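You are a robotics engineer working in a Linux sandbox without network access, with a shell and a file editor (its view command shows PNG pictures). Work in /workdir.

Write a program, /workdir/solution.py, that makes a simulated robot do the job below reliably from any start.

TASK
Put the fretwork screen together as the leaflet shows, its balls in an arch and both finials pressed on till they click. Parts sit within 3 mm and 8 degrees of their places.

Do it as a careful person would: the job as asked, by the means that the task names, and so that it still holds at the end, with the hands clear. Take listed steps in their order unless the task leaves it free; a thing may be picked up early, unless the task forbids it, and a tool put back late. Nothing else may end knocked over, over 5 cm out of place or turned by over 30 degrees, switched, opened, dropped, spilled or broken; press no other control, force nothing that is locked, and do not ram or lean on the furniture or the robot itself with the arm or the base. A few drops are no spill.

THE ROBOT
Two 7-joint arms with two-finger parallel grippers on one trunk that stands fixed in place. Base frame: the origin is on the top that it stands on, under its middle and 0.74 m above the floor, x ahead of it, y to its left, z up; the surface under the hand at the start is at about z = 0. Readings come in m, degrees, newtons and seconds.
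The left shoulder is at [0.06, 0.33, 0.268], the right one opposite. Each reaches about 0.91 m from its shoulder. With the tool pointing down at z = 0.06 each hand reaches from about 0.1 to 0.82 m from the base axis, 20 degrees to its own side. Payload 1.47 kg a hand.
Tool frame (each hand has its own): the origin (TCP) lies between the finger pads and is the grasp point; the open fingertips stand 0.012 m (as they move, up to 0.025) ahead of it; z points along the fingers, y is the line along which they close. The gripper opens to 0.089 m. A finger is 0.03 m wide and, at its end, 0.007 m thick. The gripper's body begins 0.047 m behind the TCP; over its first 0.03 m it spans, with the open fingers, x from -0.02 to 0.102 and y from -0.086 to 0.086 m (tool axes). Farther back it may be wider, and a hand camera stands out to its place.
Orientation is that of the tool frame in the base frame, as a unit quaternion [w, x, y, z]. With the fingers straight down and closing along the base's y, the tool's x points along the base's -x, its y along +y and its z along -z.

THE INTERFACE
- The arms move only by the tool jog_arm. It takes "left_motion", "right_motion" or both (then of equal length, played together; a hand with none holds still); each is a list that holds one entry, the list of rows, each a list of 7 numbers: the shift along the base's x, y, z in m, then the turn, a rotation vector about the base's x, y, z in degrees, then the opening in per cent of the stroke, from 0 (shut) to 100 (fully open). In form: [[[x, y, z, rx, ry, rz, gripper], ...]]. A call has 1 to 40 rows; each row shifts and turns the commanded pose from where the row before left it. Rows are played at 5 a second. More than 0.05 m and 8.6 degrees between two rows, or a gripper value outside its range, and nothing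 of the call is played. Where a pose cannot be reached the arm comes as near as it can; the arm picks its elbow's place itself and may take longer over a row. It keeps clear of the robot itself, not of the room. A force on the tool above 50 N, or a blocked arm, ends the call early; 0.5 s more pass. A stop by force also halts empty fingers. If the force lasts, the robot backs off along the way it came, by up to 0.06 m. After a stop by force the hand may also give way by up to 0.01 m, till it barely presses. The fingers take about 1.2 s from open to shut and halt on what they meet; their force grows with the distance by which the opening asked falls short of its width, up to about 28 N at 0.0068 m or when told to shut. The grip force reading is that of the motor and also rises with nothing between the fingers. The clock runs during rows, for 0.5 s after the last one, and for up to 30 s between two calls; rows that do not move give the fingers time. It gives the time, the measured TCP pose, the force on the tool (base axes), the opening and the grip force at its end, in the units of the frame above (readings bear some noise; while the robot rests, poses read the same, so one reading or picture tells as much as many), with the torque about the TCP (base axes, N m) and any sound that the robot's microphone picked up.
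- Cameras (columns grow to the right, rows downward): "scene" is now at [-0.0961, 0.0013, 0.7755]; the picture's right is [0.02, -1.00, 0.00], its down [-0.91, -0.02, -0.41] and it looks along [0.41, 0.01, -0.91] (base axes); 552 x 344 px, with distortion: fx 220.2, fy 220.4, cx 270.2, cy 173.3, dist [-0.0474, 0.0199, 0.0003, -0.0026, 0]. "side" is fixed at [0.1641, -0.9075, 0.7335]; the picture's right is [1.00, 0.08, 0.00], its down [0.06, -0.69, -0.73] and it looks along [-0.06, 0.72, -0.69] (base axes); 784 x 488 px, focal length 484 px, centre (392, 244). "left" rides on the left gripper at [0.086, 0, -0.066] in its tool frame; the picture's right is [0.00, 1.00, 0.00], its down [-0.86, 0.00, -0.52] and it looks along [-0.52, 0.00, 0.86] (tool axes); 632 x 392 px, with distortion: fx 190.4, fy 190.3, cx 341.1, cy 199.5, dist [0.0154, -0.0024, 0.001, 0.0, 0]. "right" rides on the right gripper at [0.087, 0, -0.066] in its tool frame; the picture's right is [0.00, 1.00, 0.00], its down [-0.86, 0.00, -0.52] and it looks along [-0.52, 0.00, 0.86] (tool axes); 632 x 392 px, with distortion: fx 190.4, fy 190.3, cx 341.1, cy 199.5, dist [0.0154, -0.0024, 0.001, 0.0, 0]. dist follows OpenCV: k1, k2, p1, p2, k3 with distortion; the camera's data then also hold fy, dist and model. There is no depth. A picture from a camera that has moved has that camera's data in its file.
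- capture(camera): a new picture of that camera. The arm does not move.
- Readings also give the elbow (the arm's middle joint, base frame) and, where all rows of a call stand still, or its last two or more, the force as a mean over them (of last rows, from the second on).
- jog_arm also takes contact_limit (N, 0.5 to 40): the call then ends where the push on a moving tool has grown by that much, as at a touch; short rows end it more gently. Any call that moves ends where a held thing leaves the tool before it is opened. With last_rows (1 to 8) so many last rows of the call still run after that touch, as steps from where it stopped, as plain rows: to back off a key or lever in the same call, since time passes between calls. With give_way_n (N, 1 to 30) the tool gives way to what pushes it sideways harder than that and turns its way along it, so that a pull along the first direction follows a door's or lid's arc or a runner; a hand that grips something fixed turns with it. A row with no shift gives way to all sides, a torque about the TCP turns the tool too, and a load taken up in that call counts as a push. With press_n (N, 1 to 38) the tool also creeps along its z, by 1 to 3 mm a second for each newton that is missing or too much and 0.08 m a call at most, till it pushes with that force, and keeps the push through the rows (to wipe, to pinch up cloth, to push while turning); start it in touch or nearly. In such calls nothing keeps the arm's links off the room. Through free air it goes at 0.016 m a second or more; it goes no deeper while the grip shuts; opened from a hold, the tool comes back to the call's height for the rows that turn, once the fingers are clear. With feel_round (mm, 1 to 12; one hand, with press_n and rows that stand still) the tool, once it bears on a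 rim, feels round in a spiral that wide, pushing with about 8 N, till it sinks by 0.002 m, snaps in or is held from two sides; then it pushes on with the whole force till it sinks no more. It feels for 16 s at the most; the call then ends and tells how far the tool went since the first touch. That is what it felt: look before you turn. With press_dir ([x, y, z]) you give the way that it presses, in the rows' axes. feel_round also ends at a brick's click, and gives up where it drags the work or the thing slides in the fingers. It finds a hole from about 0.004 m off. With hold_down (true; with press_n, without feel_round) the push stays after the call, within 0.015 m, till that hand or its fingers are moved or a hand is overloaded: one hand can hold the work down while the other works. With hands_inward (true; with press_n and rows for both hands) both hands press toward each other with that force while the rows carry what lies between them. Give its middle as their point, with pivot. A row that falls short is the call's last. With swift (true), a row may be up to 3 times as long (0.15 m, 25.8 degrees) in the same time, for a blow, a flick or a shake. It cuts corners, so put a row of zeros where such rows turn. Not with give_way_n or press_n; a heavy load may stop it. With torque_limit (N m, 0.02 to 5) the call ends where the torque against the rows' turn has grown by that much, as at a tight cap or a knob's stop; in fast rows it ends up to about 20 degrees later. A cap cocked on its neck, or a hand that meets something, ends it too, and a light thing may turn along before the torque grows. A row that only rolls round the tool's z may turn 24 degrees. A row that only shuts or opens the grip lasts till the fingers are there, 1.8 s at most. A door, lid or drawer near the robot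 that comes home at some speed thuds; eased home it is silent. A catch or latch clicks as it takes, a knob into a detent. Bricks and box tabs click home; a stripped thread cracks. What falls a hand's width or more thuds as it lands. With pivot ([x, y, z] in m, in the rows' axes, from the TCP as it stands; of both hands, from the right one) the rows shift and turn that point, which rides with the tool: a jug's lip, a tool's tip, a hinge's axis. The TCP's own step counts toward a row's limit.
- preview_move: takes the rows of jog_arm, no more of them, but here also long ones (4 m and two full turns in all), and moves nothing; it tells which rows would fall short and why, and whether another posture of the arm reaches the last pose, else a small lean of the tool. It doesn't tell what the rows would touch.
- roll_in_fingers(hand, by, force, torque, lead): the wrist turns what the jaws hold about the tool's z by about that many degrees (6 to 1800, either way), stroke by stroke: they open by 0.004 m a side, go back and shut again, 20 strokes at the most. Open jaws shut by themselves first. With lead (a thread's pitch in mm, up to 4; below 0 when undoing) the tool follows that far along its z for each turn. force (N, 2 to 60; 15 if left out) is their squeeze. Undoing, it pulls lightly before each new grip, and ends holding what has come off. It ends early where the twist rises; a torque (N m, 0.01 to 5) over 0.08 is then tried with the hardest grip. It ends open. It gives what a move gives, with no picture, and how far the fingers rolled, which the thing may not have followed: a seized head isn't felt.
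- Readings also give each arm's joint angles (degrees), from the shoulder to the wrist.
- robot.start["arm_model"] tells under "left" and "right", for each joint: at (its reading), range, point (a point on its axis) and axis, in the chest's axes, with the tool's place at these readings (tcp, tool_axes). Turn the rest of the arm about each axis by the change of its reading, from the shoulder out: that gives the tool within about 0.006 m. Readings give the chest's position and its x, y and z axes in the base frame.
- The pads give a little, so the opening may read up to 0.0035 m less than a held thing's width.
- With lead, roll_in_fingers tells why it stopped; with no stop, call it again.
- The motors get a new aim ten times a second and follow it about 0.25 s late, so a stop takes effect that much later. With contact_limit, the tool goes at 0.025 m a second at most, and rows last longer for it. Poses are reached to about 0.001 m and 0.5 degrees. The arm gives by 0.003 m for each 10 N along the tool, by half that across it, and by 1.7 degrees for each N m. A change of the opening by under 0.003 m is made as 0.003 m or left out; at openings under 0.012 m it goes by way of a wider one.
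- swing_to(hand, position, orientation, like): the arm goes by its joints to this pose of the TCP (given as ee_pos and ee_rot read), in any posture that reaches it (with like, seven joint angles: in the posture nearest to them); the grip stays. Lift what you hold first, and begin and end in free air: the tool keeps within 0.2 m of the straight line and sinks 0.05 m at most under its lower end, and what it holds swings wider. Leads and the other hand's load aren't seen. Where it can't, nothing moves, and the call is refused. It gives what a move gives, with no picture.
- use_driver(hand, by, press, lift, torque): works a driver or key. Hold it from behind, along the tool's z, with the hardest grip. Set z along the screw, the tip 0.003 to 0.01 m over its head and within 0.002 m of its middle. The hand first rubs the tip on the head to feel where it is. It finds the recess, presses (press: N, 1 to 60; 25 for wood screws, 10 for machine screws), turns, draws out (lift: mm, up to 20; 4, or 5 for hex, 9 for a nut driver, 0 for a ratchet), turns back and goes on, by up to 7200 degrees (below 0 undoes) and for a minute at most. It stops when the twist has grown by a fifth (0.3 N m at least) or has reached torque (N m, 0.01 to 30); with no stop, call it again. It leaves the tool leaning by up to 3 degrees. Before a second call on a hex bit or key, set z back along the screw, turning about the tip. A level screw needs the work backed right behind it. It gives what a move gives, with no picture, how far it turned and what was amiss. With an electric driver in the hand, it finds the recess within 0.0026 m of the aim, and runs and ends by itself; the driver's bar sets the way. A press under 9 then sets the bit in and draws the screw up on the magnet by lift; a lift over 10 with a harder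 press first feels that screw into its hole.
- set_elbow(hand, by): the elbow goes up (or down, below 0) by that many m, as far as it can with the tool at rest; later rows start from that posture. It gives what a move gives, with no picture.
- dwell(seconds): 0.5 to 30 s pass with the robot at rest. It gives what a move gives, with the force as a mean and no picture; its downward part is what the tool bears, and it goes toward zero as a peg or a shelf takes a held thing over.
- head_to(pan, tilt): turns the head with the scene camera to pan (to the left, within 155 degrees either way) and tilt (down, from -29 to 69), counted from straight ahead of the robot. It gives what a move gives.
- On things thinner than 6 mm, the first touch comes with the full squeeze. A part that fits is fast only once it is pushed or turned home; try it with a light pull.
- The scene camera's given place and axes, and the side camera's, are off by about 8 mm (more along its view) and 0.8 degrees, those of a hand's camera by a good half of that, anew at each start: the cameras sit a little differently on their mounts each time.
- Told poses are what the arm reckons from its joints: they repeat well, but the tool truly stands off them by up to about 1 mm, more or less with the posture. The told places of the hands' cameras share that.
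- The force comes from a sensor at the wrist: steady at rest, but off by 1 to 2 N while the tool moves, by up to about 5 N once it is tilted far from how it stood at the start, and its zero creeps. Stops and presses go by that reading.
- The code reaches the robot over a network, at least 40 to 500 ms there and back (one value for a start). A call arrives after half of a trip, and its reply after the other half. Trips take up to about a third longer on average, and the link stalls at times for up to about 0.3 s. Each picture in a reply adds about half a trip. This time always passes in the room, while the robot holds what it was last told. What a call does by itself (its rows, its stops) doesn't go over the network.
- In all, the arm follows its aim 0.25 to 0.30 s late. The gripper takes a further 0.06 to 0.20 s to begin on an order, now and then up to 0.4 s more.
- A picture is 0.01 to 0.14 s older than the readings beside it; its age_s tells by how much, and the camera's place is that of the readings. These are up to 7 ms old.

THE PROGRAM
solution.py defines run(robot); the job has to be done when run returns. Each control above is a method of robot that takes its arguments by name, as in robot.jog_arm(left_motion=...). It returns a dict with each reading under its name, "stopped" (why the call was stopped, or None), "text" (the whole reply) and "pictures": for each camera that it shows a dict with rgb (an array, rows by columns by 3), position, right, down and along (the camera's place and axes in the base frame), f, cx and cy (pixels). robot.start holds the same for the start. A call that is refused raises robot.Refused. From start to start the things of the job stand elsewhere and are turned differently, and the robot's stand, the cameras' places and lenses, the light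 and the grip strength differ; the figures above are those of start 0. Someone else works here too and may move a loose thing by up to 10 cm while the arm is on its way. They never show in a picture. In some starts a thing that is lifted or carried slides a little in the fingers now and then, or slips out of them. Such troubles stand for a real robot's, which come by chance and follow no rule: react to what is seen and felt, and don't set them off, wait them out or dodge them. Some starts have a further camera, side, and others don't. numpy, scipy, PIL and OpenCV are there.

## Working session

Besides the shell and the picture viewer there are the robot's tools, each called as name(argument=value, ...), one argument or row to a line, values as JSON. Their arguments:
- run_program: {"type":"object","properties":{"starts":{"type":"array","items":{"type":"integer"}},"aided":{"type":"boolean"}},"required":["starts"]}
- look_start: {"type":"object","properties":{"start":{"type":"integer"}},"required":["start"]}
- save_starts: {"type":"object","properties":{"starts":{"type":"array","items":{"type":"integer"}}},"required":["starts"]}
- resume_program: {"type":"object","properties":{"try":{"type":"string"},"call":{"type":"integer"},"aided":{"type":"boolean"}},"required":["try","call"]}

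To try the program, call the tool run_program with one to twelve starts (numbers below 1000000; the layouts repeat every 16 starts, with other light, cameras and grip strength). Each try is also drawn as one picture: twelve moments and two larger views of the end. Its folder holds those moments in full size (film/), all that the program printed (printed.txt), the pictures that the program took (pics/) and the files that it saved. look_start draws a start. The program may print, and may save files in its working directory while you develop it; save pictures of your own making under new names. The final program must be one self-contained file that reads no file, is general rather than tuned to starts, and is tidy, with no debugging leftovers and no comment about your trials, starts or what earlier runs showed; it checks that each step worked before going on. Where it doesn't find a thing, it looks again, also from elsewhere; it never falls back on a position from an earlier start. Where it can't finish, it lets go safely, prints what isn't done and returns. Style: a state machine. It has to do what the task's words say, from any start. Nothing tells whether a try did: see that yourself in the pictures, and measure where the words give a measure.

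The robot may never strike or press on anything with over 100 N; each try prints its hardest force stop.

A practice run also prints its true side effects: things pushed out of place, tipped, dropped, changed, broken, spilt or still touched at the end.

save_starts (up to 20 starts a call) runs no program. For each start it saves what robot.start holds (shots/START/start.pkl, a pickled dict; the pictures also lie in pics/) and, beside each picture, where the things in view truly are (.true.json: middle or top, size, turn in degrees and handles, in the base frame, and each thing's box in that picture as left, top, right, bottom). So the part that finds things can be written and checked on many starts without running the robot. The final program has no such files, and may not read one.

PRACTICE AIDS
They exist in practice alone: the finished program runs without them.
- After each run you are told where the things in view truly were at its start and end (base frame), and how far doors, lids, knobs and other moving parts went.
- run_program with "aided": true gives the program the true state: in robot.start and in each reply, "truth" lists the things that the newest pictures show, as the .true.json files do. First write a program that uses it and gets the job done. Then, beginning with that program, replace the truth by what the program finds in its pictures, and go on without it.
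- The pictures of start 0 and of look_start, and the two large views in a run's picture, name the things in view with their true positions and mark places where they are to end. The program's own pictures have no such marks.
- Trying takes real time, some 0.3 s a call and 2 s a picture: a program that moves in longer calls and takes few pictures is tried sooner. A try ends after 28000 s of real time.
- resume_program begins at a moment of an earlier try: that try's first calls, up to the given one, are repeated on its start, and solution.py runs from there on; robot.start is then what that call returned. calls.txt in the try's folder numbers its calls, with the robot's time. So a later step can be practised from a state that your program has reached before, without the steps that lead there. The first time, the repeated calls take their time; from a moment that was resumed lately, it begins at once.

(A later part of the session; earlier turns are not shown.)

```bash
cd /workdir && cat src/70_handling.py
```

```text
# ----------------------------------------------------------------------------- taking and setting down

# width: between the pads; height: of the pinch over the part's foot; insets: of the pinch from the
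# fingertips, the best first; spin: the turns about its axis after which the part looks the same
Pinch = collections.namedtuple('Pinch', 'width height insets spin')
PINCHES = {**dict.fromkeys(SHOULDERS, Pinch(0.012, 0.128, (0.017, 0.011, 0.005), 15)),
           'post': Pinch(0.028, 0.13, (0.018, 0.011), 90),
           'ball': Pinch(0.035, 0.016, (0.01, 0.006), 15),
           'finial': Pinch(0.026, 0.018, (0.009, 0.006), 15),
           'top rail': Pinch(0.036, 0.009, (0.006, 0.0035), 180)}

# line: the tool's poses before, at and after the act; hold: the part's pose in the tool frame
Way = collections.namedtuple('Way', 'cost line hold opening style')

# poses: of the part, all as good; entry: as for a seat; leeway: how far above the pose it may be let go
Goal = collections.namedtuple('Goal', 'poses entry leeway')

STANDOFF = 0.06
TIGHT = 0.0015          # the least clearance of the fingers
LET_GO = 0.014          # how far the fingers open to let go
TOUCH = 6.0             # the force that counts as a touch
NUDGE = 14.0            # the force that leads a part along a chamfer
FIRM = 45.0             # the hardest push on a finial


def backed(T, length):
    return T @ pose(-Z * length)


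def crowding(gaps):
    return 8000 * np.maximum(0.012 - gaps, 0)


def line_gaps(space, lines):
    lines = np.asarray(lines)
    return space.tool_gaps(lines.reshape(-1, 4, 4)).reshape(lines.shape[:2]).min(1)


@functools.cache
def holds(kind):
    """All ways to pinch a part across its axis: (style, the tool's pose in the part's frame)."""
    pinch = PINCHES[kind]
    return [((lean, rank), backed(pose(Z * pinch.height, tool_axes(spin, lean)), finger_reach(pinch.width) - inset))
            for lean in range(-90, 91, 15) for spin in range(0, 360, pinch.spin) for rank, inset in enumerate(pinch.insets)]


def frames(part):
    """The poses that stand for the part as it lies; a ball's bore has two ends."""
    if PINCHES[part.kind].spin > 15:
        return [part.T]
    axes = [part.T[:3, 2]] + [-part.T[:3, 2]] * (part.kind == 'ball')
    return [part.shape.centred(part.middle, axis, X if abs(axis[2]) > 0.97 else Z) for axis in axes]


def ways_to_take(hand, part, extra=()):
    """The grips that the gripper has room for, the best first."""
    width, bench = PINCHES[part.kind].width, hand.bench
    grips = [(style, frame @ tool, inverse(tool)) for frame in frames(part) for style, tool in holds(part.kind)]
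    grips = [grip for grip in grips if grip[1][2, 2] < -0.45]
    if not grips:
        return []
    lift = TENON + 0.016 if part.kind in UPRIGHTS else 0.03
    lines_in = [[backed(T, back) for back in np.linspace(0, STANDOFF, 5)] for _, T, _ in grips]
    lifts = line_gaps(hand.work_space(width, [part], extra), [[shifted(T, Z * up) for up in np.linspace(0, lift, 3)] for _, T, _ in grips])
    ways, done = [], np.zeros(len(grips), bool)
    for spare, cost in ((0.022, 0), (0.011, 50)):
        roomy = hand.work_space(width + spare, [part] + bench.of_kind('board'), extra)
        roomy.solids = roomy.solids[1:]
        costs = cost + crowding(line_gaps(roomy, lines_in))
        fits = ~done & (np.minimum(lifts, line_gaps(hand.work_space(width + spare, (), extra), lines_in)) > TIGHT)
        done |= fits & (costs < 50)
        for i in np.flatnonzero(fits):
            (lean, rank), T, hold = grips[i]
            awkward = 1.5 * angle(T[:3, 2], -Z) + abs(lean) + 40 * rank + hand.grudge(T)
            ways.append(Way(costs[i] + awkward, [lines_in[i][-1], T, shifted(T, Z * lift)], hold, width + spare, (lean, rank)))
    return sorted(ways, key=lambda way: way.cost)


def clutter(hand, part, T, hold):
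    """The share of a held part that its camera sees against things of the same colour."""
    eye = (T @ hand.mount)[:3, 3]
    points = apply(T @ hold, np.outer(np.linspace(0, 1, 8), part.shape.high * Z))
    alike = [solid for thing in hand.bench.things if thing.shape.colour == part.shape.colour and thing is not part
             for solid in thing.shape.solids(thing.T, 0.004)]
    return hidden(eye, points + 0.25 * unit(points - eye), alike).mean()


def ways_to_set(hand, part, hold, goal):
    """The ways to bring a held part down to a goal and to leave it there, the best first."""
    width = PINCHES[part.kind].width
    spaces = [hand.work_space(gap, [part]) for gap in (width, width + LET_GO)]
    hover = 0.06 if part.kind in UPRIGHTS else 0.02
    heights, ways = np.arange(0, goal.entry + hover + 0.004, 0.004), []
    for T in goal.poses:
        tools = [shifted(T @ inverse(hold), Z * height) for height in heights]
        gaps = np.min([space.tool_gaps(tools) for space in spaces], 0)
        lowest = max(np.flatnonzero(gaps < (0.004 if goal.entry else 0)), default=-1) + 1
        if lowest < len(heights) and heights[lowest] < goal.leeway - 0.004:
            away = [backed(tools[lowest], back) for back in np.linspace(0, STANDOFF, 5)]
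            if spaces[1].tool_gaps(away).min() > 0:
                cost = 1500 * heights[lowest] + crowding(gaps[min(lowest + 2, len(gaps) - 1):].min()) + hand.grudge(tools[lowest])
                cost += 250 * clutter(hand, part, tools[-1], hold) if part.kind in UPRIGHTS else 0
                ways.append(Way(cost, [tools[-1], tools[lowest], away[-1]], hold, width + LET_GO, None))
    return sorted(ways, key=lambda way: way.cost)


def alike(a, b):
    return np.linalg.norm(turn_between(a.line[1], b.line[1])) < 20


def followable(hand, ways, space, count, surcharge=lambda way: 0):
    """Some good and unlike ways that the arm can follow, with the cost of its best and of what comes after."""
    tried, good, least = [], [], np.inf
    for way in ways:
        if len(tried) >= 40 or len(good) >= count or (len(good) >= count / 3 and way.cost > least):
            break
        if not any(alike(way, other) for other in tried) and np.isfinite(surcharge(way)):
            tried.append(way)
            for strain, _ in space.postures_for(way.line, REST * hand.arm.signs)[:1]:
                good.append(way._replace(cost=way.cost + surcharge(way)))
                least = min(least, good[-1].cost + 0.5 * strain)
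    return good, least


def plan(hand, part, goal=None, extra=()):
    """The grips on a part that the arm can make and with which it can then reach the goal."""
    space, onward = hand.work_space(PINCHES[part.kind].width, [part], extra), {}

    def cost_of_setting(way):
        if goal and way.style not in onward:
            onward[way.style] = followable(hand, ways_to_set(hand, part, way.hold, goal), space, 3)[1]
        return onward.get(way.style, 0)
    return followable(hand, ways_to_take(hand, part, extra), space, 12, cost_of_setting)[0]


def spun(T, now, kind):
    """Of the poses that are as good as T for a part, the one nearest to its pose now."""
    if PINCHES[kind].spin <= 15:
        return axis_pose(T[:3, 3], T[:3, 2], now[:3, 0])
    return min((T @ flat_pose(0, 0, 0, yaw) for yaw in range(0, 360, PINCHES[kind].spin)),
               key=lambda other: np.linalg.norm(turn_between(now, other)))


def sight(hand, part, views):
    """Measure a part anew just before it is gripped."""
    fit = hand.bench.fit(part, [view.rigid() for view in views], 4 if len(views) == 1 else 2)
    print(f'   sight {part.kind} q{fit.quality:.2f} n{fit.seen} moved {1000 * (apply(fit.T, part.shape.middle) - part.middle).round(4)} turned {turn_between(part.T, fit.T).round(1)}')  # DEV
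    hand.body.robot.note('fit', 'sight', part.kind, fit.T)  # DEV
    if fit.quality < 0.4:
        raise Setback(f'the {part.kind} is no longer where it was')
    if part.kind == 'top rail' and len(views) == 1:     # its holes look alike, so go by its ends too
        ends = plank_poses(views, 'red', part.shape.high, 1, hand.bench.screens([part]), part.middle, 0.11)[0][1]
        print('   ends', (ends - fit.T)[:2, 3].round(3))  # DEV
        if distance(ends, fit.T) > 0.03:
            raise Setback('the top rail is no longer where it was')
    part.T = fit.T
    if part.kind in SMALL_PARTS and part.tilt < 12:
        part.T = part.shape.centred(part.middle, Z * np.sign(part.T[2, 2]), part.T[:3, 0])


def has_hold(hand, part):
    return -0.0045 < hand.gap - PINCHES[part.kind].width < 0.003


def take(hand, part, ways):
    """Grip a part and lift it."""
    hand.grip(ways[0].opening)
    way = ways[hand.go([(way.cost, way.line) for way in ways], hand.work_space(ways[0].opening, [part]))]
    print(f'   take {part.kind} {hand.side} style {way.style} cost {way.cost:.0f} opening {way.opening:.3f} yaw {yaw_of(way.line[1]):.0f} q {hand.posture.round()}')  # DEV
    hand.attempt, hand.way_out = way.line[1], (way.line[0], way.opening)
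    hand.grip(way.opening)
    part.T, tool, views = way.line[1] @ way.hold, inverse(way.hold), [hand.steady_look()]
    sight(hand, part, views)
    if hand.jog(backed(part.T @ tool, STANDOFF - 0.008), part.T @ tool, pace=0.005, settle=1, contact_limit=TOUCH):
        raise Setback(f'something is in the way of the {part.kind}')
    sight(hand, part, views + [hand.look()])
    hand.trim(part.T @ tool, 0.0008)
    hand.grip(0)
    if not has_hold(hand, part):
        raise Setback(f'the fingers closed to {hand.gap:.4f} m on the {part.kind}')
    hold, height = inverse(hand.T) @ part.T, PINCHES[part.kind].height
    axis, point = unit(hold[:3, 2] * [1, 0, 1]), apply(hold, Z * height) * [1, 0, 1]
    stop = hand.jog(shifted(hand.T, way.line[2][:3, 3] - way.line[1][:3, 3]), pace=0.005, settle=2, contact_limit=NUDGE)
    hand.way_out = (backed(hand.T, 0.03), way.opening)
    if stop or not has_hold(hand, part):
        raise Setback(f'the {part.kind} did not come up')
    hand.part, hand.hold, hand.way_out = part, axis_pose(point - axis * height, axis, hold[:3, 0] * [1, 0, 1]), None
    hand.bench.things.remove(part)


def measure_hold(hand, view):
    """See how the part sits in the fingers; that it has slid or tipped has to show plainly to be believed."""
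    part, view = hand.part, view.rigid(view.tool)
    pivot = apply(hand.hold, Z * PINCHES[part.kind].height)
    spread = (0.7, 1.0, 0.7) + {'ball': (6, 6, 6), 'finial': (3, 5, 3)}.get(part.kind, (0.4, 1.2, 0.4))
    down = view.tool[2, :3] * [-1, 0, -1]
    fit = Fit(part.shape, hand.hold, [view], spread, 0.004, pivot=pivot)
    least = max(fit.quality + 0.1, 0.35)
    first = fit.quality  # DEV
    for slide, tip in itertools.product((0, 0.004, 0.008, 0.012, -0.004), (0, -6, 6, -14, 14)):
        T = pose(pivot + slide * down, turn(Y * tip)) @ shifted(hand.hold, -pivot)
        other = Fit(part.shape, T, [view], np.multiply(spread, (2, 1, 2, 1, 2, 1)), 0.004, pivot=pivot + slide * down)
        if other.quality > least:
            fit, least = other, other.quality
    print(f'   hold {part.kind} q{first:.2f} {"SLID" * bool(first != fit.quality)} q{fit.quality:.2f} n{fit.seen} gap {hand.gap:.4f} moved {1000 * (apply(fit.T, Z * PINCHES[part.kind].height) - pivot).round(4)} turned {turn_between(hand.hold, fit.T).round(1)}')  # DEV
    hand.body.robot.note('fit', 'hold', part.kind, view.tool @ fit.T, view.tool @ hand.hold)  # DEV
    if fit.quality > 0.35:
        hand.hold = fit.T


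def line_up(hand, goal, locate):
    """Bring the held part over its goal; returns the tool's pose with the part there, and how far above it to let go."""
    part = hand.part
    space = hand.work_space(PINCHES[part.kind].width)
    for _ in range(4):
        ways = followable(hand, ways_to_set(hand, part, hand.hold, goal), space, 9)[0]
        way = ways[hand.go([(way.cost, way.line) for way in ways], space)]
        hand.attempt, target = way.line[1], way.line[1] @ way.hold
        drop = target[2, 3] - goal.poses[0][2, 3]
        print(f'   set {part.kind} cost {way.cost:.0f} drop {drop:.3f} tool z {way.line[1][:3, 2].round(2)} x {way.line[1][:3, 0].round(2)} q {hand.posture.round()}')  # DEV
        view = hand.steady_look()
        if not has_hold(hand, part):
            break
        measure_hold(hand, view)
        target = spun(locate(view), target, part.kind) if locate else shifted(target, -Z * drop)
        tool = target @ inverse(hand.hold)
        if distance(shifted(tool, Z * drop), way.line[1]) < 0.008 and np.linalg.norm(turn_between(tool, way.line[1])) < 6:
            return tool, drop
    raise Setback(f'the {part.kind} does not stay put in the fingers')


def set_down(hand, goal, locate=None):
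    """Bring the held part to a goal and leave it there; locate gives the goal's pose from a close view.

    Where the part meets a rim it is lifted and measured again, and then also tried a little to each side."""
    part = hand.part
    for aside in (0 * X, 0 * X, *(0.003 * ring(5))):
        tool, drop = line_up(hand, goal, locate)
        tool, hand.way_out = shifted(tool, aside), (hand.T, None)
        above = shifted(tool, Z * (goal.entry + 0.006))
        hand.move(shifted(above, Z * 0.008), above, pace=0.008, settle=1)
        hand.trim(above)
        hand.jog(shifted(tool, Z * (drop if drop > 0.001 else -0.002)), pace=0.002, contact_limit=NUDGE)
        short = hand.T[2, 3] - tool[2, 3]
        print(f'   lowered: short {short - drop:.4f} lateral {1000 * (hand.T - tool)[:2, 3].round(4)} force {hand.reading("wrist_force")}')  # DEV
        if not has_hold(hand, part):
            raise Setback(f'the {part.kind} has left the fingers')
        if short < goal.leeway:
            break
        print('   RIM')  # DEV
        hand.draw_back()
    else:
        raise Setback(f'the {part.kind} does not go into its place')
    opening = PINCHES[part.kind].width + LET_GO
    hand.grip(opening)
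    part.T, hand.part, hand.way_out = tool @ hand.hold, None, (backed(hand.T, STANDOFF), opening)
    hand.bench.things.append(part)
    hand.draw_back()


def press_home(hand, finial):
    """Press a finial down with the tips of the shut fingers till it clicks."""
    hand.grip(0)
    reach, snaps = finger_reach(0), hand.body.snaps
    touches = [pose(apply(finial.T, finial.shape.high * Z) + Z * reach, tool_axes(yaw)) for yaw in range(0, 360, 30)]
    space = hand.work_space(0, [finial])
    lines = [[backed(T, 0.04), backed(T, -0.008)] for T in touches]
    choices = [(crowding(gap) + hand.grudge(line[1]), line) for line, gap in zip(lines, line_gaps(space, lines)) if gap > TIGHT]
    above, hand.attempt = choices[hand.go(choices, space)][1]
    fit = Fit(finial.shape, finial.T, [hand.steady_look().rigid()], (1.5, 1.5, 2, 2, 2, 1), 0.004, pivot=finial.T[:3, 3])
    print(f'   press: q{fit.quality:.2f} moved {1000 * (fit.T - finial.T)[:3, 3].round(4)}')  # DEV
    hand.body.robot.note('fit', 'press', 'finial', fit.T)  # DEV
    touch = pose(apply(fit.T if fit.quality > 0.4 else finial.T, finial.shape.high * Z) + Z * reach, above[:3, :3])
    hand.way_out = (above, None)
    hand.move(backed(touch, 0.01), pace=0.008, settle=1)
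    hand.trim(backed(touch, 0.01))
    hand.jog(backed(touch, -0.005), pace=0.0015, contact_limit=TOUCH)
    rest = hand.reading('wrist_force')[2]
    for _ in range(30):
        print(f'   pressing {hand.T[2, 3] - reach:.4f}', hand.reading('wrist_force'))  # DEV
        if (hand.body.snaps > snaps or hand.reading('wrist_force')[2] - rest > FIRM or hand.T[2, 3] < touch[2, 3] - 0.007
                or hand.play([-0.002 * np.r_[Z, 0, 0, 0]])):
            break
    hand.draw_back()
    if hand.body.snaps == snaps:
        raise Setback('the finial has not clicked')
```

```bash
cd /workdir && cat src/50_hand.py src/60_bench.py
```

```text
# ----------------------------------------------------------------------------- the robot

REST = np.array([-12, -47, 0, 55, 0, 50, 0])
LINE_OF_SIGHT = 11      # degrees from the fingers' direction to the middle of the picture's free part


class Body:
    """The robot with its latest readings, its two hands and its head."""

    def __init__(self, robot, bench):
        self.robot, self.readings = robot, dict(robot.start)
        self.hands = [Hand(self, side, bench) for side in ('left', 'right')]
        self.whites = {}
        self.snaps = 0          # how many have been heard

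    def call(self, control, **arguments):
        reply = getattr(self.robot, control)(**arguments)
        self.readings.update(reply)
        self.snaps += any(sound in str(reply.get('heard')) for sound in ('snap', 'click'))
        if reply.get('heard'):  # DEV
            print('   heard', reply['heard'])  # DEV
        return reply

    def view(self, camera, picture=None):
        picture = picture or self.robot.capture(camera=camera)['pictures'][camera]
        view = View(picture, camera_pose(picture), (8, 0.8) if camera == 'scene' else (5, 0.5))
        view.hide(np.vstack([hand.spheres() for hand in self.hands]))
        known = self.whites.setdefault(camera, [])
        known.append(view.table_colour())
        view.balance(np.median([white for white, _ in sorted(known, key=lambda item: -item[1])[:len(known) // 2 + 1]], 0))
        return view


class Hand:
    """One arm with its gripper and camera."""

    def __init__(self, body, side, bench):
        self.body, self.side, self.bench = body, side, bench
        self.arm = Arm(side, body.readings)
        self.opening = STROKE
        self.part = None                # what it holds
        self.hold = np.eye(4)           # the pose of that part in the tool frame
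        self.rail = None                # the bottom rail as this hand has measured it
        self.attempt = None             # the pose at which it is trying to work
        self.failures = []              # such poses at which it went wrong
        self.way_out = None             # in a tight spot: the pose to draw back to, and the opening to let go with
        self.told_mount = inverse(self.T) @ camera_pose(body.readings['pictures'][side])
        self.correction = np.eye(4)     # from the camera's told place to its true one
        self.wobble = (5, 0.5)

    def reading(self, name):
        return np.array(self.body.readings[f'{self.side}_{name}'], float)

    @property
    def T(self):
        return pose(self.reading('ee_pos'), Rotation.from_quat(np.roll(self.reading('ee_rot'), -1)).as_matrix())

    @property
    def posture(self):
        return self.reading('joint angles')

    @property
    def gap(self):
        return float(self.reading('finger_gap'))

    @property
    def mount(self):
        return self.told_mount @ self.correction

    @property
    def load(self):
        return None if self.part is None else moved_spheres(self.hold, self.part.shape.spheres())

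    @property
    def other(self):
        return next(hand for hand in self.body.hands if hand is not self)

    def spheres(self):
        centres, radii = self.arm.spheres(self.posture, gripper_spheres(self.gap))
        return np.column_stack([centres[0], radii])

    def space(self):
        """Where the arm may go as it is, with what it holds."""
        tool = gripper_spheres(self.gap)
        return Space(self.arm, tool if self.part is None else np.vstack([tool, self.load]), self.bench.solids(), self.other.spheres())

    def work_space(self, gap, without=(), extra=()):
        """Where the bare arm may go with its fingers at a gap, once the other arm rests."""
        centres, radii = self.other.arm.spheres(REST * self.other.arm.signs, gripper_spheres(STROKE))
        return Space(self.arm, gripper_spheres(gap), self.bench.solids(without) + list(extra), np.column_stack([centres[0], radii]))

    def grudge(self, T):
        """The cost of trying again much as before."""
        return 120 * sum(distance(T, bad) < 0.03 and np.linalg.norm(turn_between(T, bad)) < 35 for bad in self.failures)

    # --- moving

    def play(self, rows, **options):
        """Play rows of shifts and turns; returns why they were stopped, if they were."""
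        rows = [[*map(float, row), float(np.clip(100 * self.opening / STROKE, 0, 100))] for row in rows]
        for first in range(0, len(rows), 40):
            reply = self.body.call('jog_arm', **{f'{self.side}_motion': [rows[first:first + 40]]}, **options)
            if reply['stopped']:
                print('   stopped:', reply['stopped'], self.T[:3, 3].round(4), self.reading('wrist_force'))  # DEV
                return reply['stopped']
        return None

    def jog(self, *poses, pace=0.03, settle=0, **options):
        """Move along straight lines through the poses, by pace a row at the most."""
        line = line_through([self.T, *poses], pace, min(8.0, 280 * pace))
        rows = [np.r_[b[:3, 3] - a[:3, 3], turn_between(a, b)] for a, b in zip(line, line[1:])]
        return self.play(rows + [np.zeros(6)] * settle, **options)

    def move(self, *poses, **options):
        """A jog through free air."""
        stop = self.jog(*poses, **options)
        if stop or distance(self.T, poses[-1]) > 0.008:
            raise Setback(f'the {self.side} hand did not get through: {stop or "it fell short"}')

    def trim(self, T, tolerance=0.0004):
        """Take out what a move has missed of a pose."""
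        for _ in range(2):
            if distance(self.T, T) > tolerance or np.linalg.norm(turn_between(self.T, T)) > 600 * tolerance:
                self.jog(T, pace=0.01, settle=1)

    def grip(self, opening):
        if abs(opening - self.opening) > 0.001:
            self.opening = opening
            self.play([np.zeros(6)] * 2)

    def swing(self, posture, space):
        """Go to a posture by the joints, planning anew if the arm strays; False if there is no way."""
        for _ in range(3):
            for step in space.route(self.posture, posture) or ():
                T = self.arm.tool(step)
                try:
                    reply = self.body.call('swing_to', hand=self.side, position=T[:3, 3].tolist(), like=step.tolist(),
                                           orientation=np.roll(Rotation.from_matrix(T[:3, :3]).as_quat(), 1).tolist())
                except self.body.robot.Refused:
                    print('   swing refused', step.round())  # DEV
                    return False
                if reply['stopped']:
                    raise Setback(f'the {self.side} arm was stopped: {reply["stopped"]}')
                if np.array_equal(step, posture):
                    return True
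                if np.abs(self.posture - step).max() > 12:
                    break
            else:
                break
        return False

    def rest(self):
        posture = REST * self.arm.signs
        for _ in range(3):
            if np.abs(self.posture - posture).max() < 15 or self.swing(posture, self.space()):
                return
            self.back_off()
        raise Setback(f'no clear way for the {self.side} arm to its rest')

    def draw_back(self):
        """Leave a tight spot by the way out that was noted on the way in."""
        if self.way_out:
            (T, opening), self.way_out = self.way_out, None
            if opening:
                self.grip(opening)
            if self.jog(T, pace=0.008, settle=1):
                raise Setback(f'the {self.side} hand was stopped as it drew back')

    def back_off(self, length=0.05):
        """Leave a tight spot by the straight way that is clearest."""
        space, back = self.space(), -self.T[:3, 2]
        ways = [back, Z, unit(back + Z), *unit(ring(6) + Z), *ring(6)]
        goals = [shifted(self.T, length * way) for way in ways]
        gaps = [space.tool_gaps(line_through([self.T, goal], 0.008)[1:]).mean() - 0.0005 * i
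                + min(space.line_gap(self.posture, [self.T, goal], False), 0) for i, goal in enumerate(goals)]
        self.jog(goals[int(np.argmax(gaps))], pace=0.005, contact_limit=12)

    def jog_way(self, line, space, approach):
        """The cheapest clear jog to the start of a line that can then go on along it: (cost, poses) or None."""
        here, there = self.T, line[0]
        if np.linalg.norm(turn_between(here, there)) > 170:
            return None
        ends = space.tool_gaps([here, there])
        for lift, bulge in ((None, 0), (0, 0), (0.04, 0), (0.09, 0), (0.15, 0), (0.04, 0.08), (0.15, 0.08), (0.23, 0.04)):
            via = []
            if lift is not None:
                height = max(here[2, 3], there[2, 3]) + lift
                via = [shifted(T, Z * (height - T[2, 3])) for T in (here, there)]
                via.insert(1, shifted(between(*via, 0.5), X * bulge))
            poses = line_through([here, *via, there], 0.012, 6)
            away = [np.linalg.norm(poses[:, :3, 3] - T[:3, 3], axis=1) for T in (here, there)]
            need = np.minimum(np.minimum(*(gap - 0.001 + 0.15 * d for gap, d in zip(ends, away))), space.TRAVEL_MARGIN)
            if np.all(space.tool_gaps(poses) >= need):
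                travel = self.arm.follow(self.posture, np.concatenate([poses[::2], [there]]))[0]
                if not np.all(self.arm.slack(travel) > 3) or np.abs(np.diff(travel, axis=0)).max() > 25:
                    return None
                gaps = space.gaps(travel, False)
                if gaps.min() > min(0.004, gaps[0] - 0.001):
                    onward = self.arm.follow(travel[-1], line_through(line))[0]
                    if not np.all(self.arm.slack(onward) > 3) or approach.gaps(onward, False).min() <= 0:
                        return None
                    effort = space.effort(travel[1:], travel[:-1]).sum()
                    return 0.6 * effort + approach.strain(onward, approach.gaps(onward, False)).max(), via + [there]
        return None

    def go(self, choices, approach=None, patience=6):
        """Go to the start of the best of some lines of poses, given as (cost, line); returns its index.

        approach is the space in which the line itself will be followed."""
        space, ways = self.space(), []
        approach = approach or space
        for tried, i in enumerate(np.argsort([cost for cost, _ in choices], kind='stable')[:60]):
            cost, line = choices[i]
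            if len(ways) > 2 and (tried >= patience or cost + 40 > min(way[0] for way in ways)):
                break
            jog = self.jog_way(line, space, approach)
            if jog:
                ways.append((cost + jog[0], i, None))
            if not jog or jog[0] > 150:
                ways += [(cost + effort + (80 if self.part is None else 200), i, posture)
                         for effort, posture in approach.postures_for(line, self.posture)[:2]]
        for _, i, posture in sorted(ways, key=lambda way: way[0])[:6]:
            if posture is None:
                jog = self.jog_way(choices[i][1], space, approach)
                if not jog:
                    continue
                self.move(*jog[1], pace=0.045 if self.part is None else 0.03, settle=1)
            elif space.gaps(posture)[0] <= 0 or not self.swing(posture, space):
                continue
            if approach.line_gap(self.posture, choices[i][1], False) > -0.003:
                return i
        raise Setback(f'the {self.side} hand cannot get there')

    # --- looking

    def look(self):
        view = self.body.view(self.side)
        view.told = view.T
        view.tool = view.told @ inverse(self.told_mount)
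        view.T, view.wobble = view.told @ self.correction, np.array(self.wobble)
        return view

    def steady_look(self):
        self.play([np.zeros(6)])
        return self.look()

    def viewpoint(self, target, reach, yaw, tilt):
        """The tool pose whose camera sees the target from a distance, tilted from straight down towards yaw."""
        R = tool_axes(yaw, tilt - LINE_OF_SIGHT)
        sight = np.sin(np.radians(tilt)) * heading(yaw) - np.cos(np.radians(tilt)) * Z
        return pose(target - reach * sight - R @ self.mount[:3, 3], R)

    def look_at(self, target, reach, yaw, tilt, leeway=1.0, without=()):
        """Take a picture of a point from as near the wished viewpoint as the arm gets with a free line of sight."""
        space = self.space()
        options = [(abs(a) / leeway + 3 * abs(b) + 400 * (r - 1), self.viewpoint(target, reach * r, yaw + a, tilt + b))
                   for a in range(-180, 180, 20) for b in (0, -15, 15) for r in (1, 1.2, 1.45)]
        poses = np.array([T for _, T in options])
        eyes = (poses @ self.mount)[:, :3, 3]
        screens = self.bench.screens(without) + [rod(self.arm.shoulder * [1, s, 0], self.arm.shoulder * [1, s, 1], 0.05) for s in (-1, 1)]
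        usable = (space.tool_gaps(poses) > 0.015) & ~hidden(target, eyes, [s for s in screens if s.distances(target) > 0.004])
        self.go([(3 * cost, [T]) for (cost, T), good in zip(options, usable) if good], patience=3)
        return self.steady_look()


# ----------------------------------------------------------------------------- what is on the table

TALLEST_PART = 0.19
LEAFLET_HEIGHT = 0.265
UPRIGHTS = (*SHOULDERS, 'post')
SMALL_PARTS = ('ball', 'finial')
PART_KINDS = (*UPRIGHTS, *SMALL_PARTS, 'top rail')
CONVINCING = 0.5        # the least quality of a fit that counts as seeing a thing


class Thing:
    """A part or a fixture; seat is where on the screen it has been set in."""

    def __init__(self, kind, T, quality=1.0):
        self.kind, self.T, self.quality, self.seat = kind, T, quality, None
        self.stays_in_reach = False     # known to be within reach when the screen stands

    @property
    def shape(self):
        return SHAPES[self.kind]

    @property
    def middle(self):
        return apply(self.T, self.shape.middle)

    @property
    def tilt(self):
        tilt = angle(self.T[:3, 2], Z)
        return min(tilt, 180 - tilt) if self.kind in ('ball', 'top rail') else tilt

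    def solids(self):
        return self.shape.solids(self.T, 0.006 if self.kind == 'leaflet' else 0.0)


class Seat:
    """A part's place on the screen; entry is how far above it the part first meets what takes it."""

    def __init__(self, step, kind, x, height, entry, bearer=None):
        self.step, self.kind, self.entry, self.bearer = step, kind, entry, bearer
        self.place = pose((x / 1000, 0, height))
        self.part = None
        self.home = False       # whether that part needs no more pressing


def leaflet_seats():
    """The leaflet's steps: spindles in an arch, posts, balls, top rail, finials."""
    arch = ('low spindle', 'middle spindle', 'high spindle', 'middle spindle', 'low spindle')
    spindles = [Seat(0, kind, x, 0.007, TENON) for kind, x in zip(arch, SPINDLE_HOLES)]
    posts = [Seat(1, 'post', x, 0.007, TENON) for x in POST_HOLES]
    balls = [Seat(2, 'ball', x, 0.007 + SHOULDERS[seat.kind] / 1000, 0.157 - SHOULDERS[seat.kind] / 1000, seat)
             for seat, x in zip(spindles, SPINDLE_HOLES)]
    finials = [Seat(4, 'finial', x, 0.169, 0.014, seat) for seat, x in zip(posts, POST_HOLES)]
    return spindles + posts + balls + [Seat(3, 'top rail', 0, 0.151, 0.032)] + finials


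class Bench:
    """What is known of the table and of the things on it."""

    def __init__(self):
        self.edges = []         # of the table: (pose, is a wall, margin)
        self.things = []
        self.seats = leaflet_seats()
        self.surveyed = False

    def of_kind(self, *kinds):
        return [thing for thing in self.things if thing.kind in kinds]

    def loose(self, *kinds):
        return [thing for thing in self.of_kind(*kinds) if thing.seat is None]

    def wanted(self, *kinds):
        """The kind of each part that the screen still lacks and whose place is not known."""
        return [kind for kind in kinds for _ in range(sum(seat.kind == kind for seat in self.seats) - len(self.of_kind(kind)))]

    def put(self, kind, T):
        """Note the pose of a thing of which there is only one."""
        self.things = [thing for thing in self.things if thing.kind != kind] + [Thing(kind, T)]

    @property
    def rail(self):
        return self.of_kind('bottom rail')[0]

    def room(self):
        walls = [Solid(edge @ pose(X * (0.25 - margin)), (0.5, 4, 4)) for edge, wall, margin in self.edges if wall]
        return [slab((-0.3, -1.2, -0.2), (1.0, 1.2, 0))] + walls + MAST

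    def screens(self, without=()):
        """What can stand in the way of a look."""
        return MAST + [solid for thing in self.things if thing not in without and thing.kind != 'peg' for solid in thing.solids()]

    def solids(self, without=()):
        """What can stand in the way of a move."""
        if self.surveyed:
            return self.room() + [solid for thing in self.things if thing not in without for solid in thing.solids()]
        leaflets = [solid for thing in self.of_kind('leaflet') for solid in thing.shape.solids(thing.T, 0.03)]
        return self.room() + [slab((0.05, -1, 0), (0.7, 1, TALLEST_PART))] + (leaflets or [slab((0.4, -1, 0), (0.7, 1, LEAFLET_HEIGHT + 0.01))])

    def finished_screen(self):
        return [solid for seat in self.seats for solid in SHAPES[seat.kind].solids(self.rail.T @ seat.place)]

    def covers(self, thing, points, margin=0.0):
        """Which points lie over or under a flat thing."""
        return np.any([solid.distances(points * [1, 1, 0] + Z * solid.T[2, 3]) < margin for solid in thing.solids()], 0)

    def ground(self, near, radius, step):
        """Points on the table, and on the boards that lie on it, round a place."""
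        points = lattice((-0.17, 0.65, step), (-0.9, 0.9, step), 0).reshape(-1, 3)
        points = points[np.linalg.norm(points[:, :2] - near[:2], axis=1) < radius]
        for edge, _, _ in self.edges:
            points = points[apply(inverse(edge), points)[:, 0] < 0.01]
        for thing in self.of_kind('board', 'block', 'jig'):
            points[self.covers(thing, points), 2] = thing.shape.high[2]
        return points

    # --- reading pictures

    def fit(self, thing, views, shift=3.0, T=None, shape=None):
        """Fit a thing that lies about, or another pose or shape in its stead; it may be off by shift mm."""
        T, shape = thing.T if T is None else T, shape or thing.shape
        if thing.kind in SMALL_PARTS:
            spread, pivot = (shift, shift, 1.5, 8, 8, 8), None
        elif thing.kind in UPRIGHTS and thing.tilt < 20:
            spread, pivot = (shift, shift, 0.5, 0.5, 0.5, 6), T[:3, 3]
        elif thing.kind in UPRIGHTS or thing.tilt > 2:
            spread, pivot = (shift, shift, 3, 4, 4, 4), None
        else:
            spread, pivot = (shift, shift, 0.3, 0.1, 0.1, 0.5 * shift), None
        return Fit(shape, T, views, spread, 0.0013 * shift, self.screens([thing]), pivot)

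    def find_plank(self, kind, views, near=(0.3, 0), radius=0.9):
        """Look for the top rail, the board or the block."""
        shape, best = SHAPES[kind], None
        others = [thing for thing in self.things if thing.kind != kind]
        covered = [solid for thing in others for solid in thing.shape.solids(thing.T, 0.002) if thing.kind not in ('jig', 'peg')]
        for score, T in plank_poses(views, shape.colour, shape.high, 2, covered, near, radius):
            thing = Thing(kind, T)
            fit = self.fit(thing, witnesses(views, thing.middle + 0.015 * Z, self.screens(self.of_kind(*UPRIGHTS, kind)), 5), 7)
            print(f'   {kind} {score:.2f} q{fit.quality:.2f} {fit.T[:2, 3].round(3)}')  # DEV
            if score > 0.3 and fit.quality > 0.3 and (best is None or score + fit.quality > best[0]):
                best = (score + fit.quality, fit.T)
        if best:
            self.put(kind, best[1])

    def find_block(self, views):
        """The full block lies under the middle of the uprights, along their rows."""
        places = np.array([thing.T[:2, 3] for thing in self.loose(*UPRIGHTS) if thing.tilt < 20])
        if len(places) > 3:
            along = np.linalg.svd(places - places.mean(0))[2][0]
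            self.put('block', axis_pose((*places.mean(0), 0), Z, (*along, 0)))
            self.find_plank('block', views, places.mean(0), 0.012)

    def find_pegs(self, views):
        """The board may lie either way round; its pegs tell which."""
        for board in self.of_kind('board'):
            ways = [apply(board.T @ flat_pose(0, 0, 0, yaw), np.array(PEGS) / 1000) for yaw in (0, 180)]
            places = max(ways, key=lambda way: sightings(views, SHAPES['peg'], [Z], way + 0.005 * Z).sum())
            self.things = [thing for thing in self.things if thing.kind != 'peg'] + [Thing('peg', pose(place)) for place in places]

    def find_uprights(self, views, near=(0.3, 0), radius=0.9):
        """Look for the spindles and posts that are wanted, standing in the block."""
        kinds = self.wanted(*UPRIGHTS)
        places = self.ground(near, radius, 0.004) * [1, 1, 0]
        for thing in self.of_kind(*UPRIGHTS, 'leaflet', 'bottom rail'):
            places = places[~self.covers(thing, places, 0.015)]
        found = [Thing('high spindle', pose(place + 0.007 * Z))
                 for place in upright_places(views, places, len(kinds), self.screens(self.of_kind('block')))]
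        self.things += found
        for shift in (6, 3):
            fits = [self.upright_fits(thing, views, shift) for thing in found]
            costs = np.array([[-fit[kind].quality for kind in kinds] for fit in fits]).reshape(len(found), len(kinds))
            for i, j in zip(*linear_sum_assignment(costs)):
                found[i].kind, found[i].T, found[i].quality = kinds[j], fits[i][kinds[j]].T, -costs[i, j]
        for thing, fit in zip(found, fits):  # DEV
            print('   upright', thing.kind, thing.T[:2, 3].round(4), [round(f.quality, 2) for f in fit.values()], round(yaw_of(thing.T) % 90))  # DEV
        self.things = [thing for thing in self.things if thing.quality > 0.3]

    def upright_fits(self, thing, views, shift):
        views = witnesses(views, thing.middle, MAST, 6)
        fits = {kind: self.fit(thing, views, shift, shape=SHAPES[kind]) for kind in SHOULDERS}
        posts = [self.fit(thing, views, shift, thing.T @ flat_pose(0, 0, 0, yaw), SHAPES['post']) for yaw in (0, 22, 45, 68)]
        return {**fits, 'post': max(posts, key=lambda fit: fit.quality)}

    def find_fallen(self, views, near=(0.3, 0), radius=0.9):
        """Look for wanted spindles and posts that lie on their sides."""
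        for kind in self.wanted(*UPRIGHTS):
            shape, fits = SHAPES[kind], []
            covered = [solid for thing in self.things if thing.shape.colour != 'pale' for solid in thing.shape.solids(thing.T, 0.003)]
            for floor in (0, 0.012, 0.026):
                height = floor + shape.high[0]
                for score, T in plank_poses(views, 'red', (shape.middle[2], 0.8 * shape.high[0], height), 2, covered, near, radius):
                    for axis in (T[:3, 0], -T[:3, 0]) * (score > 0.3):
                        thing = Thing(kind, shape.centred(T[:3, 3] + height * Z, axis, Z))
                        thing.T = self.fit(thing, witnesses(views, thing.middle, self.screens(), 5), 7).T
                        fits.append(self.fit(thing, witnesses(views, thing.middle, self.screens(), 5)))
            best = max(fits, key=lambda fit: fit.quality, default=None)
            if best and best.quality > CONVINCING:
                self.things.append(Thing(kind, best.T, best.quality))

    def find_small_parts(self, views, near=(0.3, 0), radius=0.9):
        """Look for the balls and finials that are wanted; returns the places of doubtful ones."""
        screens, places = self.screens(), self.ground(near, radius, 0.0025)
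        for thing in self.things:
            if thing.kind not in ('board', 'block', 'jig', 'peg') and thing.shape.solids(thing.T)[0].low[2] < 0.03:
                places = places[~self.covers(thing, places, 0.008 if thing.kind != 'leaflet' else -0.03)]
        places = places[colour_map(views, 'pale', places + 0.017 * Z, screens) > 0.2]
        guesses = []
        for kind, axes, height in (('ball', [Z], 0.0165), ('finial', [Z], 0.02), ('finial', unit(ring(18) - 0.1 * Z), 0.0125)):
            if self.wanted(kind):
                scores = sightings(views, SHAPES[kind], axes, places + height * Z, screens)
                guesses += [(kind, places[i] + height * Z, axes[scores[i].argmax()])
                            for i in peaks(places, scores.max(1, initial=0), 0.02, 0.2, 4 + len(self.wanted(*SMALL_PARTS)))]
        found = [self.small_part(kind, middle, axis, witnesses(views, middle, screens, 5)) for kind, middle, axis in guesses]
        doubtful = []
        for thing in sorted(found, key=lambda thing: -thing.quality):
            apart = all(np.linalg.norm(other.middle - thing.middle) > 0.024 for other in self.of_kind(*SMALL_PARTS) + doubtful)
            if apart and thing.quality > 0.3:  # DEV
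                print('   small', thing.kind, thing.middle.round(4), round(thing.tilt), round(thing.quality, 2))  # DEV
            if apart and thing.quality > 0.3 and self.wanted(thing.kind):
                (self.things if thing.quality > CONVINCING else doubtful).append(thing)
        return [thing.middle for thing in doubtful[:2]]

    def small_part(self, kind, middle, axis, views):
        """Make the best of a guess at a ball or a finial."""
        axes = [hole_axis(views, middle)[0]] if kind == 'ball' else [axis, axis * [-1, -1, 1]][:1 + (axis[2] < 0.5)]
        things = [Thing(kind, SHAPES[kind].centred(middle, axis)) for axis in axes]
        fit = max((self.fit(thing, views) for thing in things), key=lambda fit: fit.quality)
        return Thing(kind, fit.T, fit.quality)

    def review(self, views, near=(0.3, 0), radius=0.9):
        """Forget what the views no longer bear out round a place, and look for all that is missing there.

        Returns the places that are worth a closer look."""
        for thing in self.loose(*PART_KINDS, 'block', 'board'):
            seen = witnesses(views, thing.middle + 0.003 * Z, self.screens([thing]))
            if np.linalg.norm(thing.middle[:2] - near[:2]) < radius and len(seen) > 1:
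                fit = self.fit(thing, seen)
                print(f'   review {thing.kind} {thing.middle.round(3)} q{fit.quality:.2f}')  # DEV
                if fit.quality < 0.35:
                    self.things.remove(thing)
        if self.wanted(*UPRIGHTS):
            self.find_uprights(views, near, radius)
        if not self.of_kind('block'):
            self.find_block(views)
        for kind in ('top rail', 'block', 'board'):
            if not self.of_kind(kind):
                self.find_plank(kind, views, near, radius)
                if kind == 'board':
                    self.find_pegs(views)
        self.find_fallen(views, near, radius)
        return self.find_small_parts(views, near, radius) if self.wanted(*SMALL_PARTS) else []

    def free_places(self, part):
        """Poses on the bare table at which a part would lie as it does now, but in the open; the best first."""
        places = self.ground(part.middle, 0.4, 0.02)
        for edge, _, _ in self.edges:
            places = places[apply(inverse(edge), places)[:, 0] < -0.12]
        places, room = places[(places[:, 2] == 0) & (places[:, 0] > self.rail.T[0, 3])], 0.05
        floor = self.ground(part.middle, 0.005, 0.004)[:, 2].max(initial=0)
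        yaws = (0, yaw_of(self.rail.T) - yaw_of(part.T))[:1 + (part.kind == 'top rail')]
        lying = [flat_pose(0, 0, -floor, yaw) @ shifted(part.T, -part.middle * [1, 1, 0]) for yaw in yaws]
        poses = np.array([shifted(T, place) for T in lying for place in places])
        spheres = part.shape.spheres()
        centres = spheres[:, :3] @ np.swapaxes(poses[:, :3, :3], 1, 2) + poses[:, None, :3, 3]
        others = room + clearance(centres, spheres[:, 3] + room, self.solids([part])[1:])
        screen = room + clearance(centres, spheres[:, 3] + room, self.finished_screen())
        costs = np.linalg.norm((poses[:, :3, 3] - part.T[:3, 3])[:, :2], axis=1) - 8 * np.minimum(others, 0.05) - 8 * screen
        return poses[peaks(poses[:, :3, 3], np.where(others > 0.012, -costs, -np.inf), 0.03, -np.inf, 6)]
```

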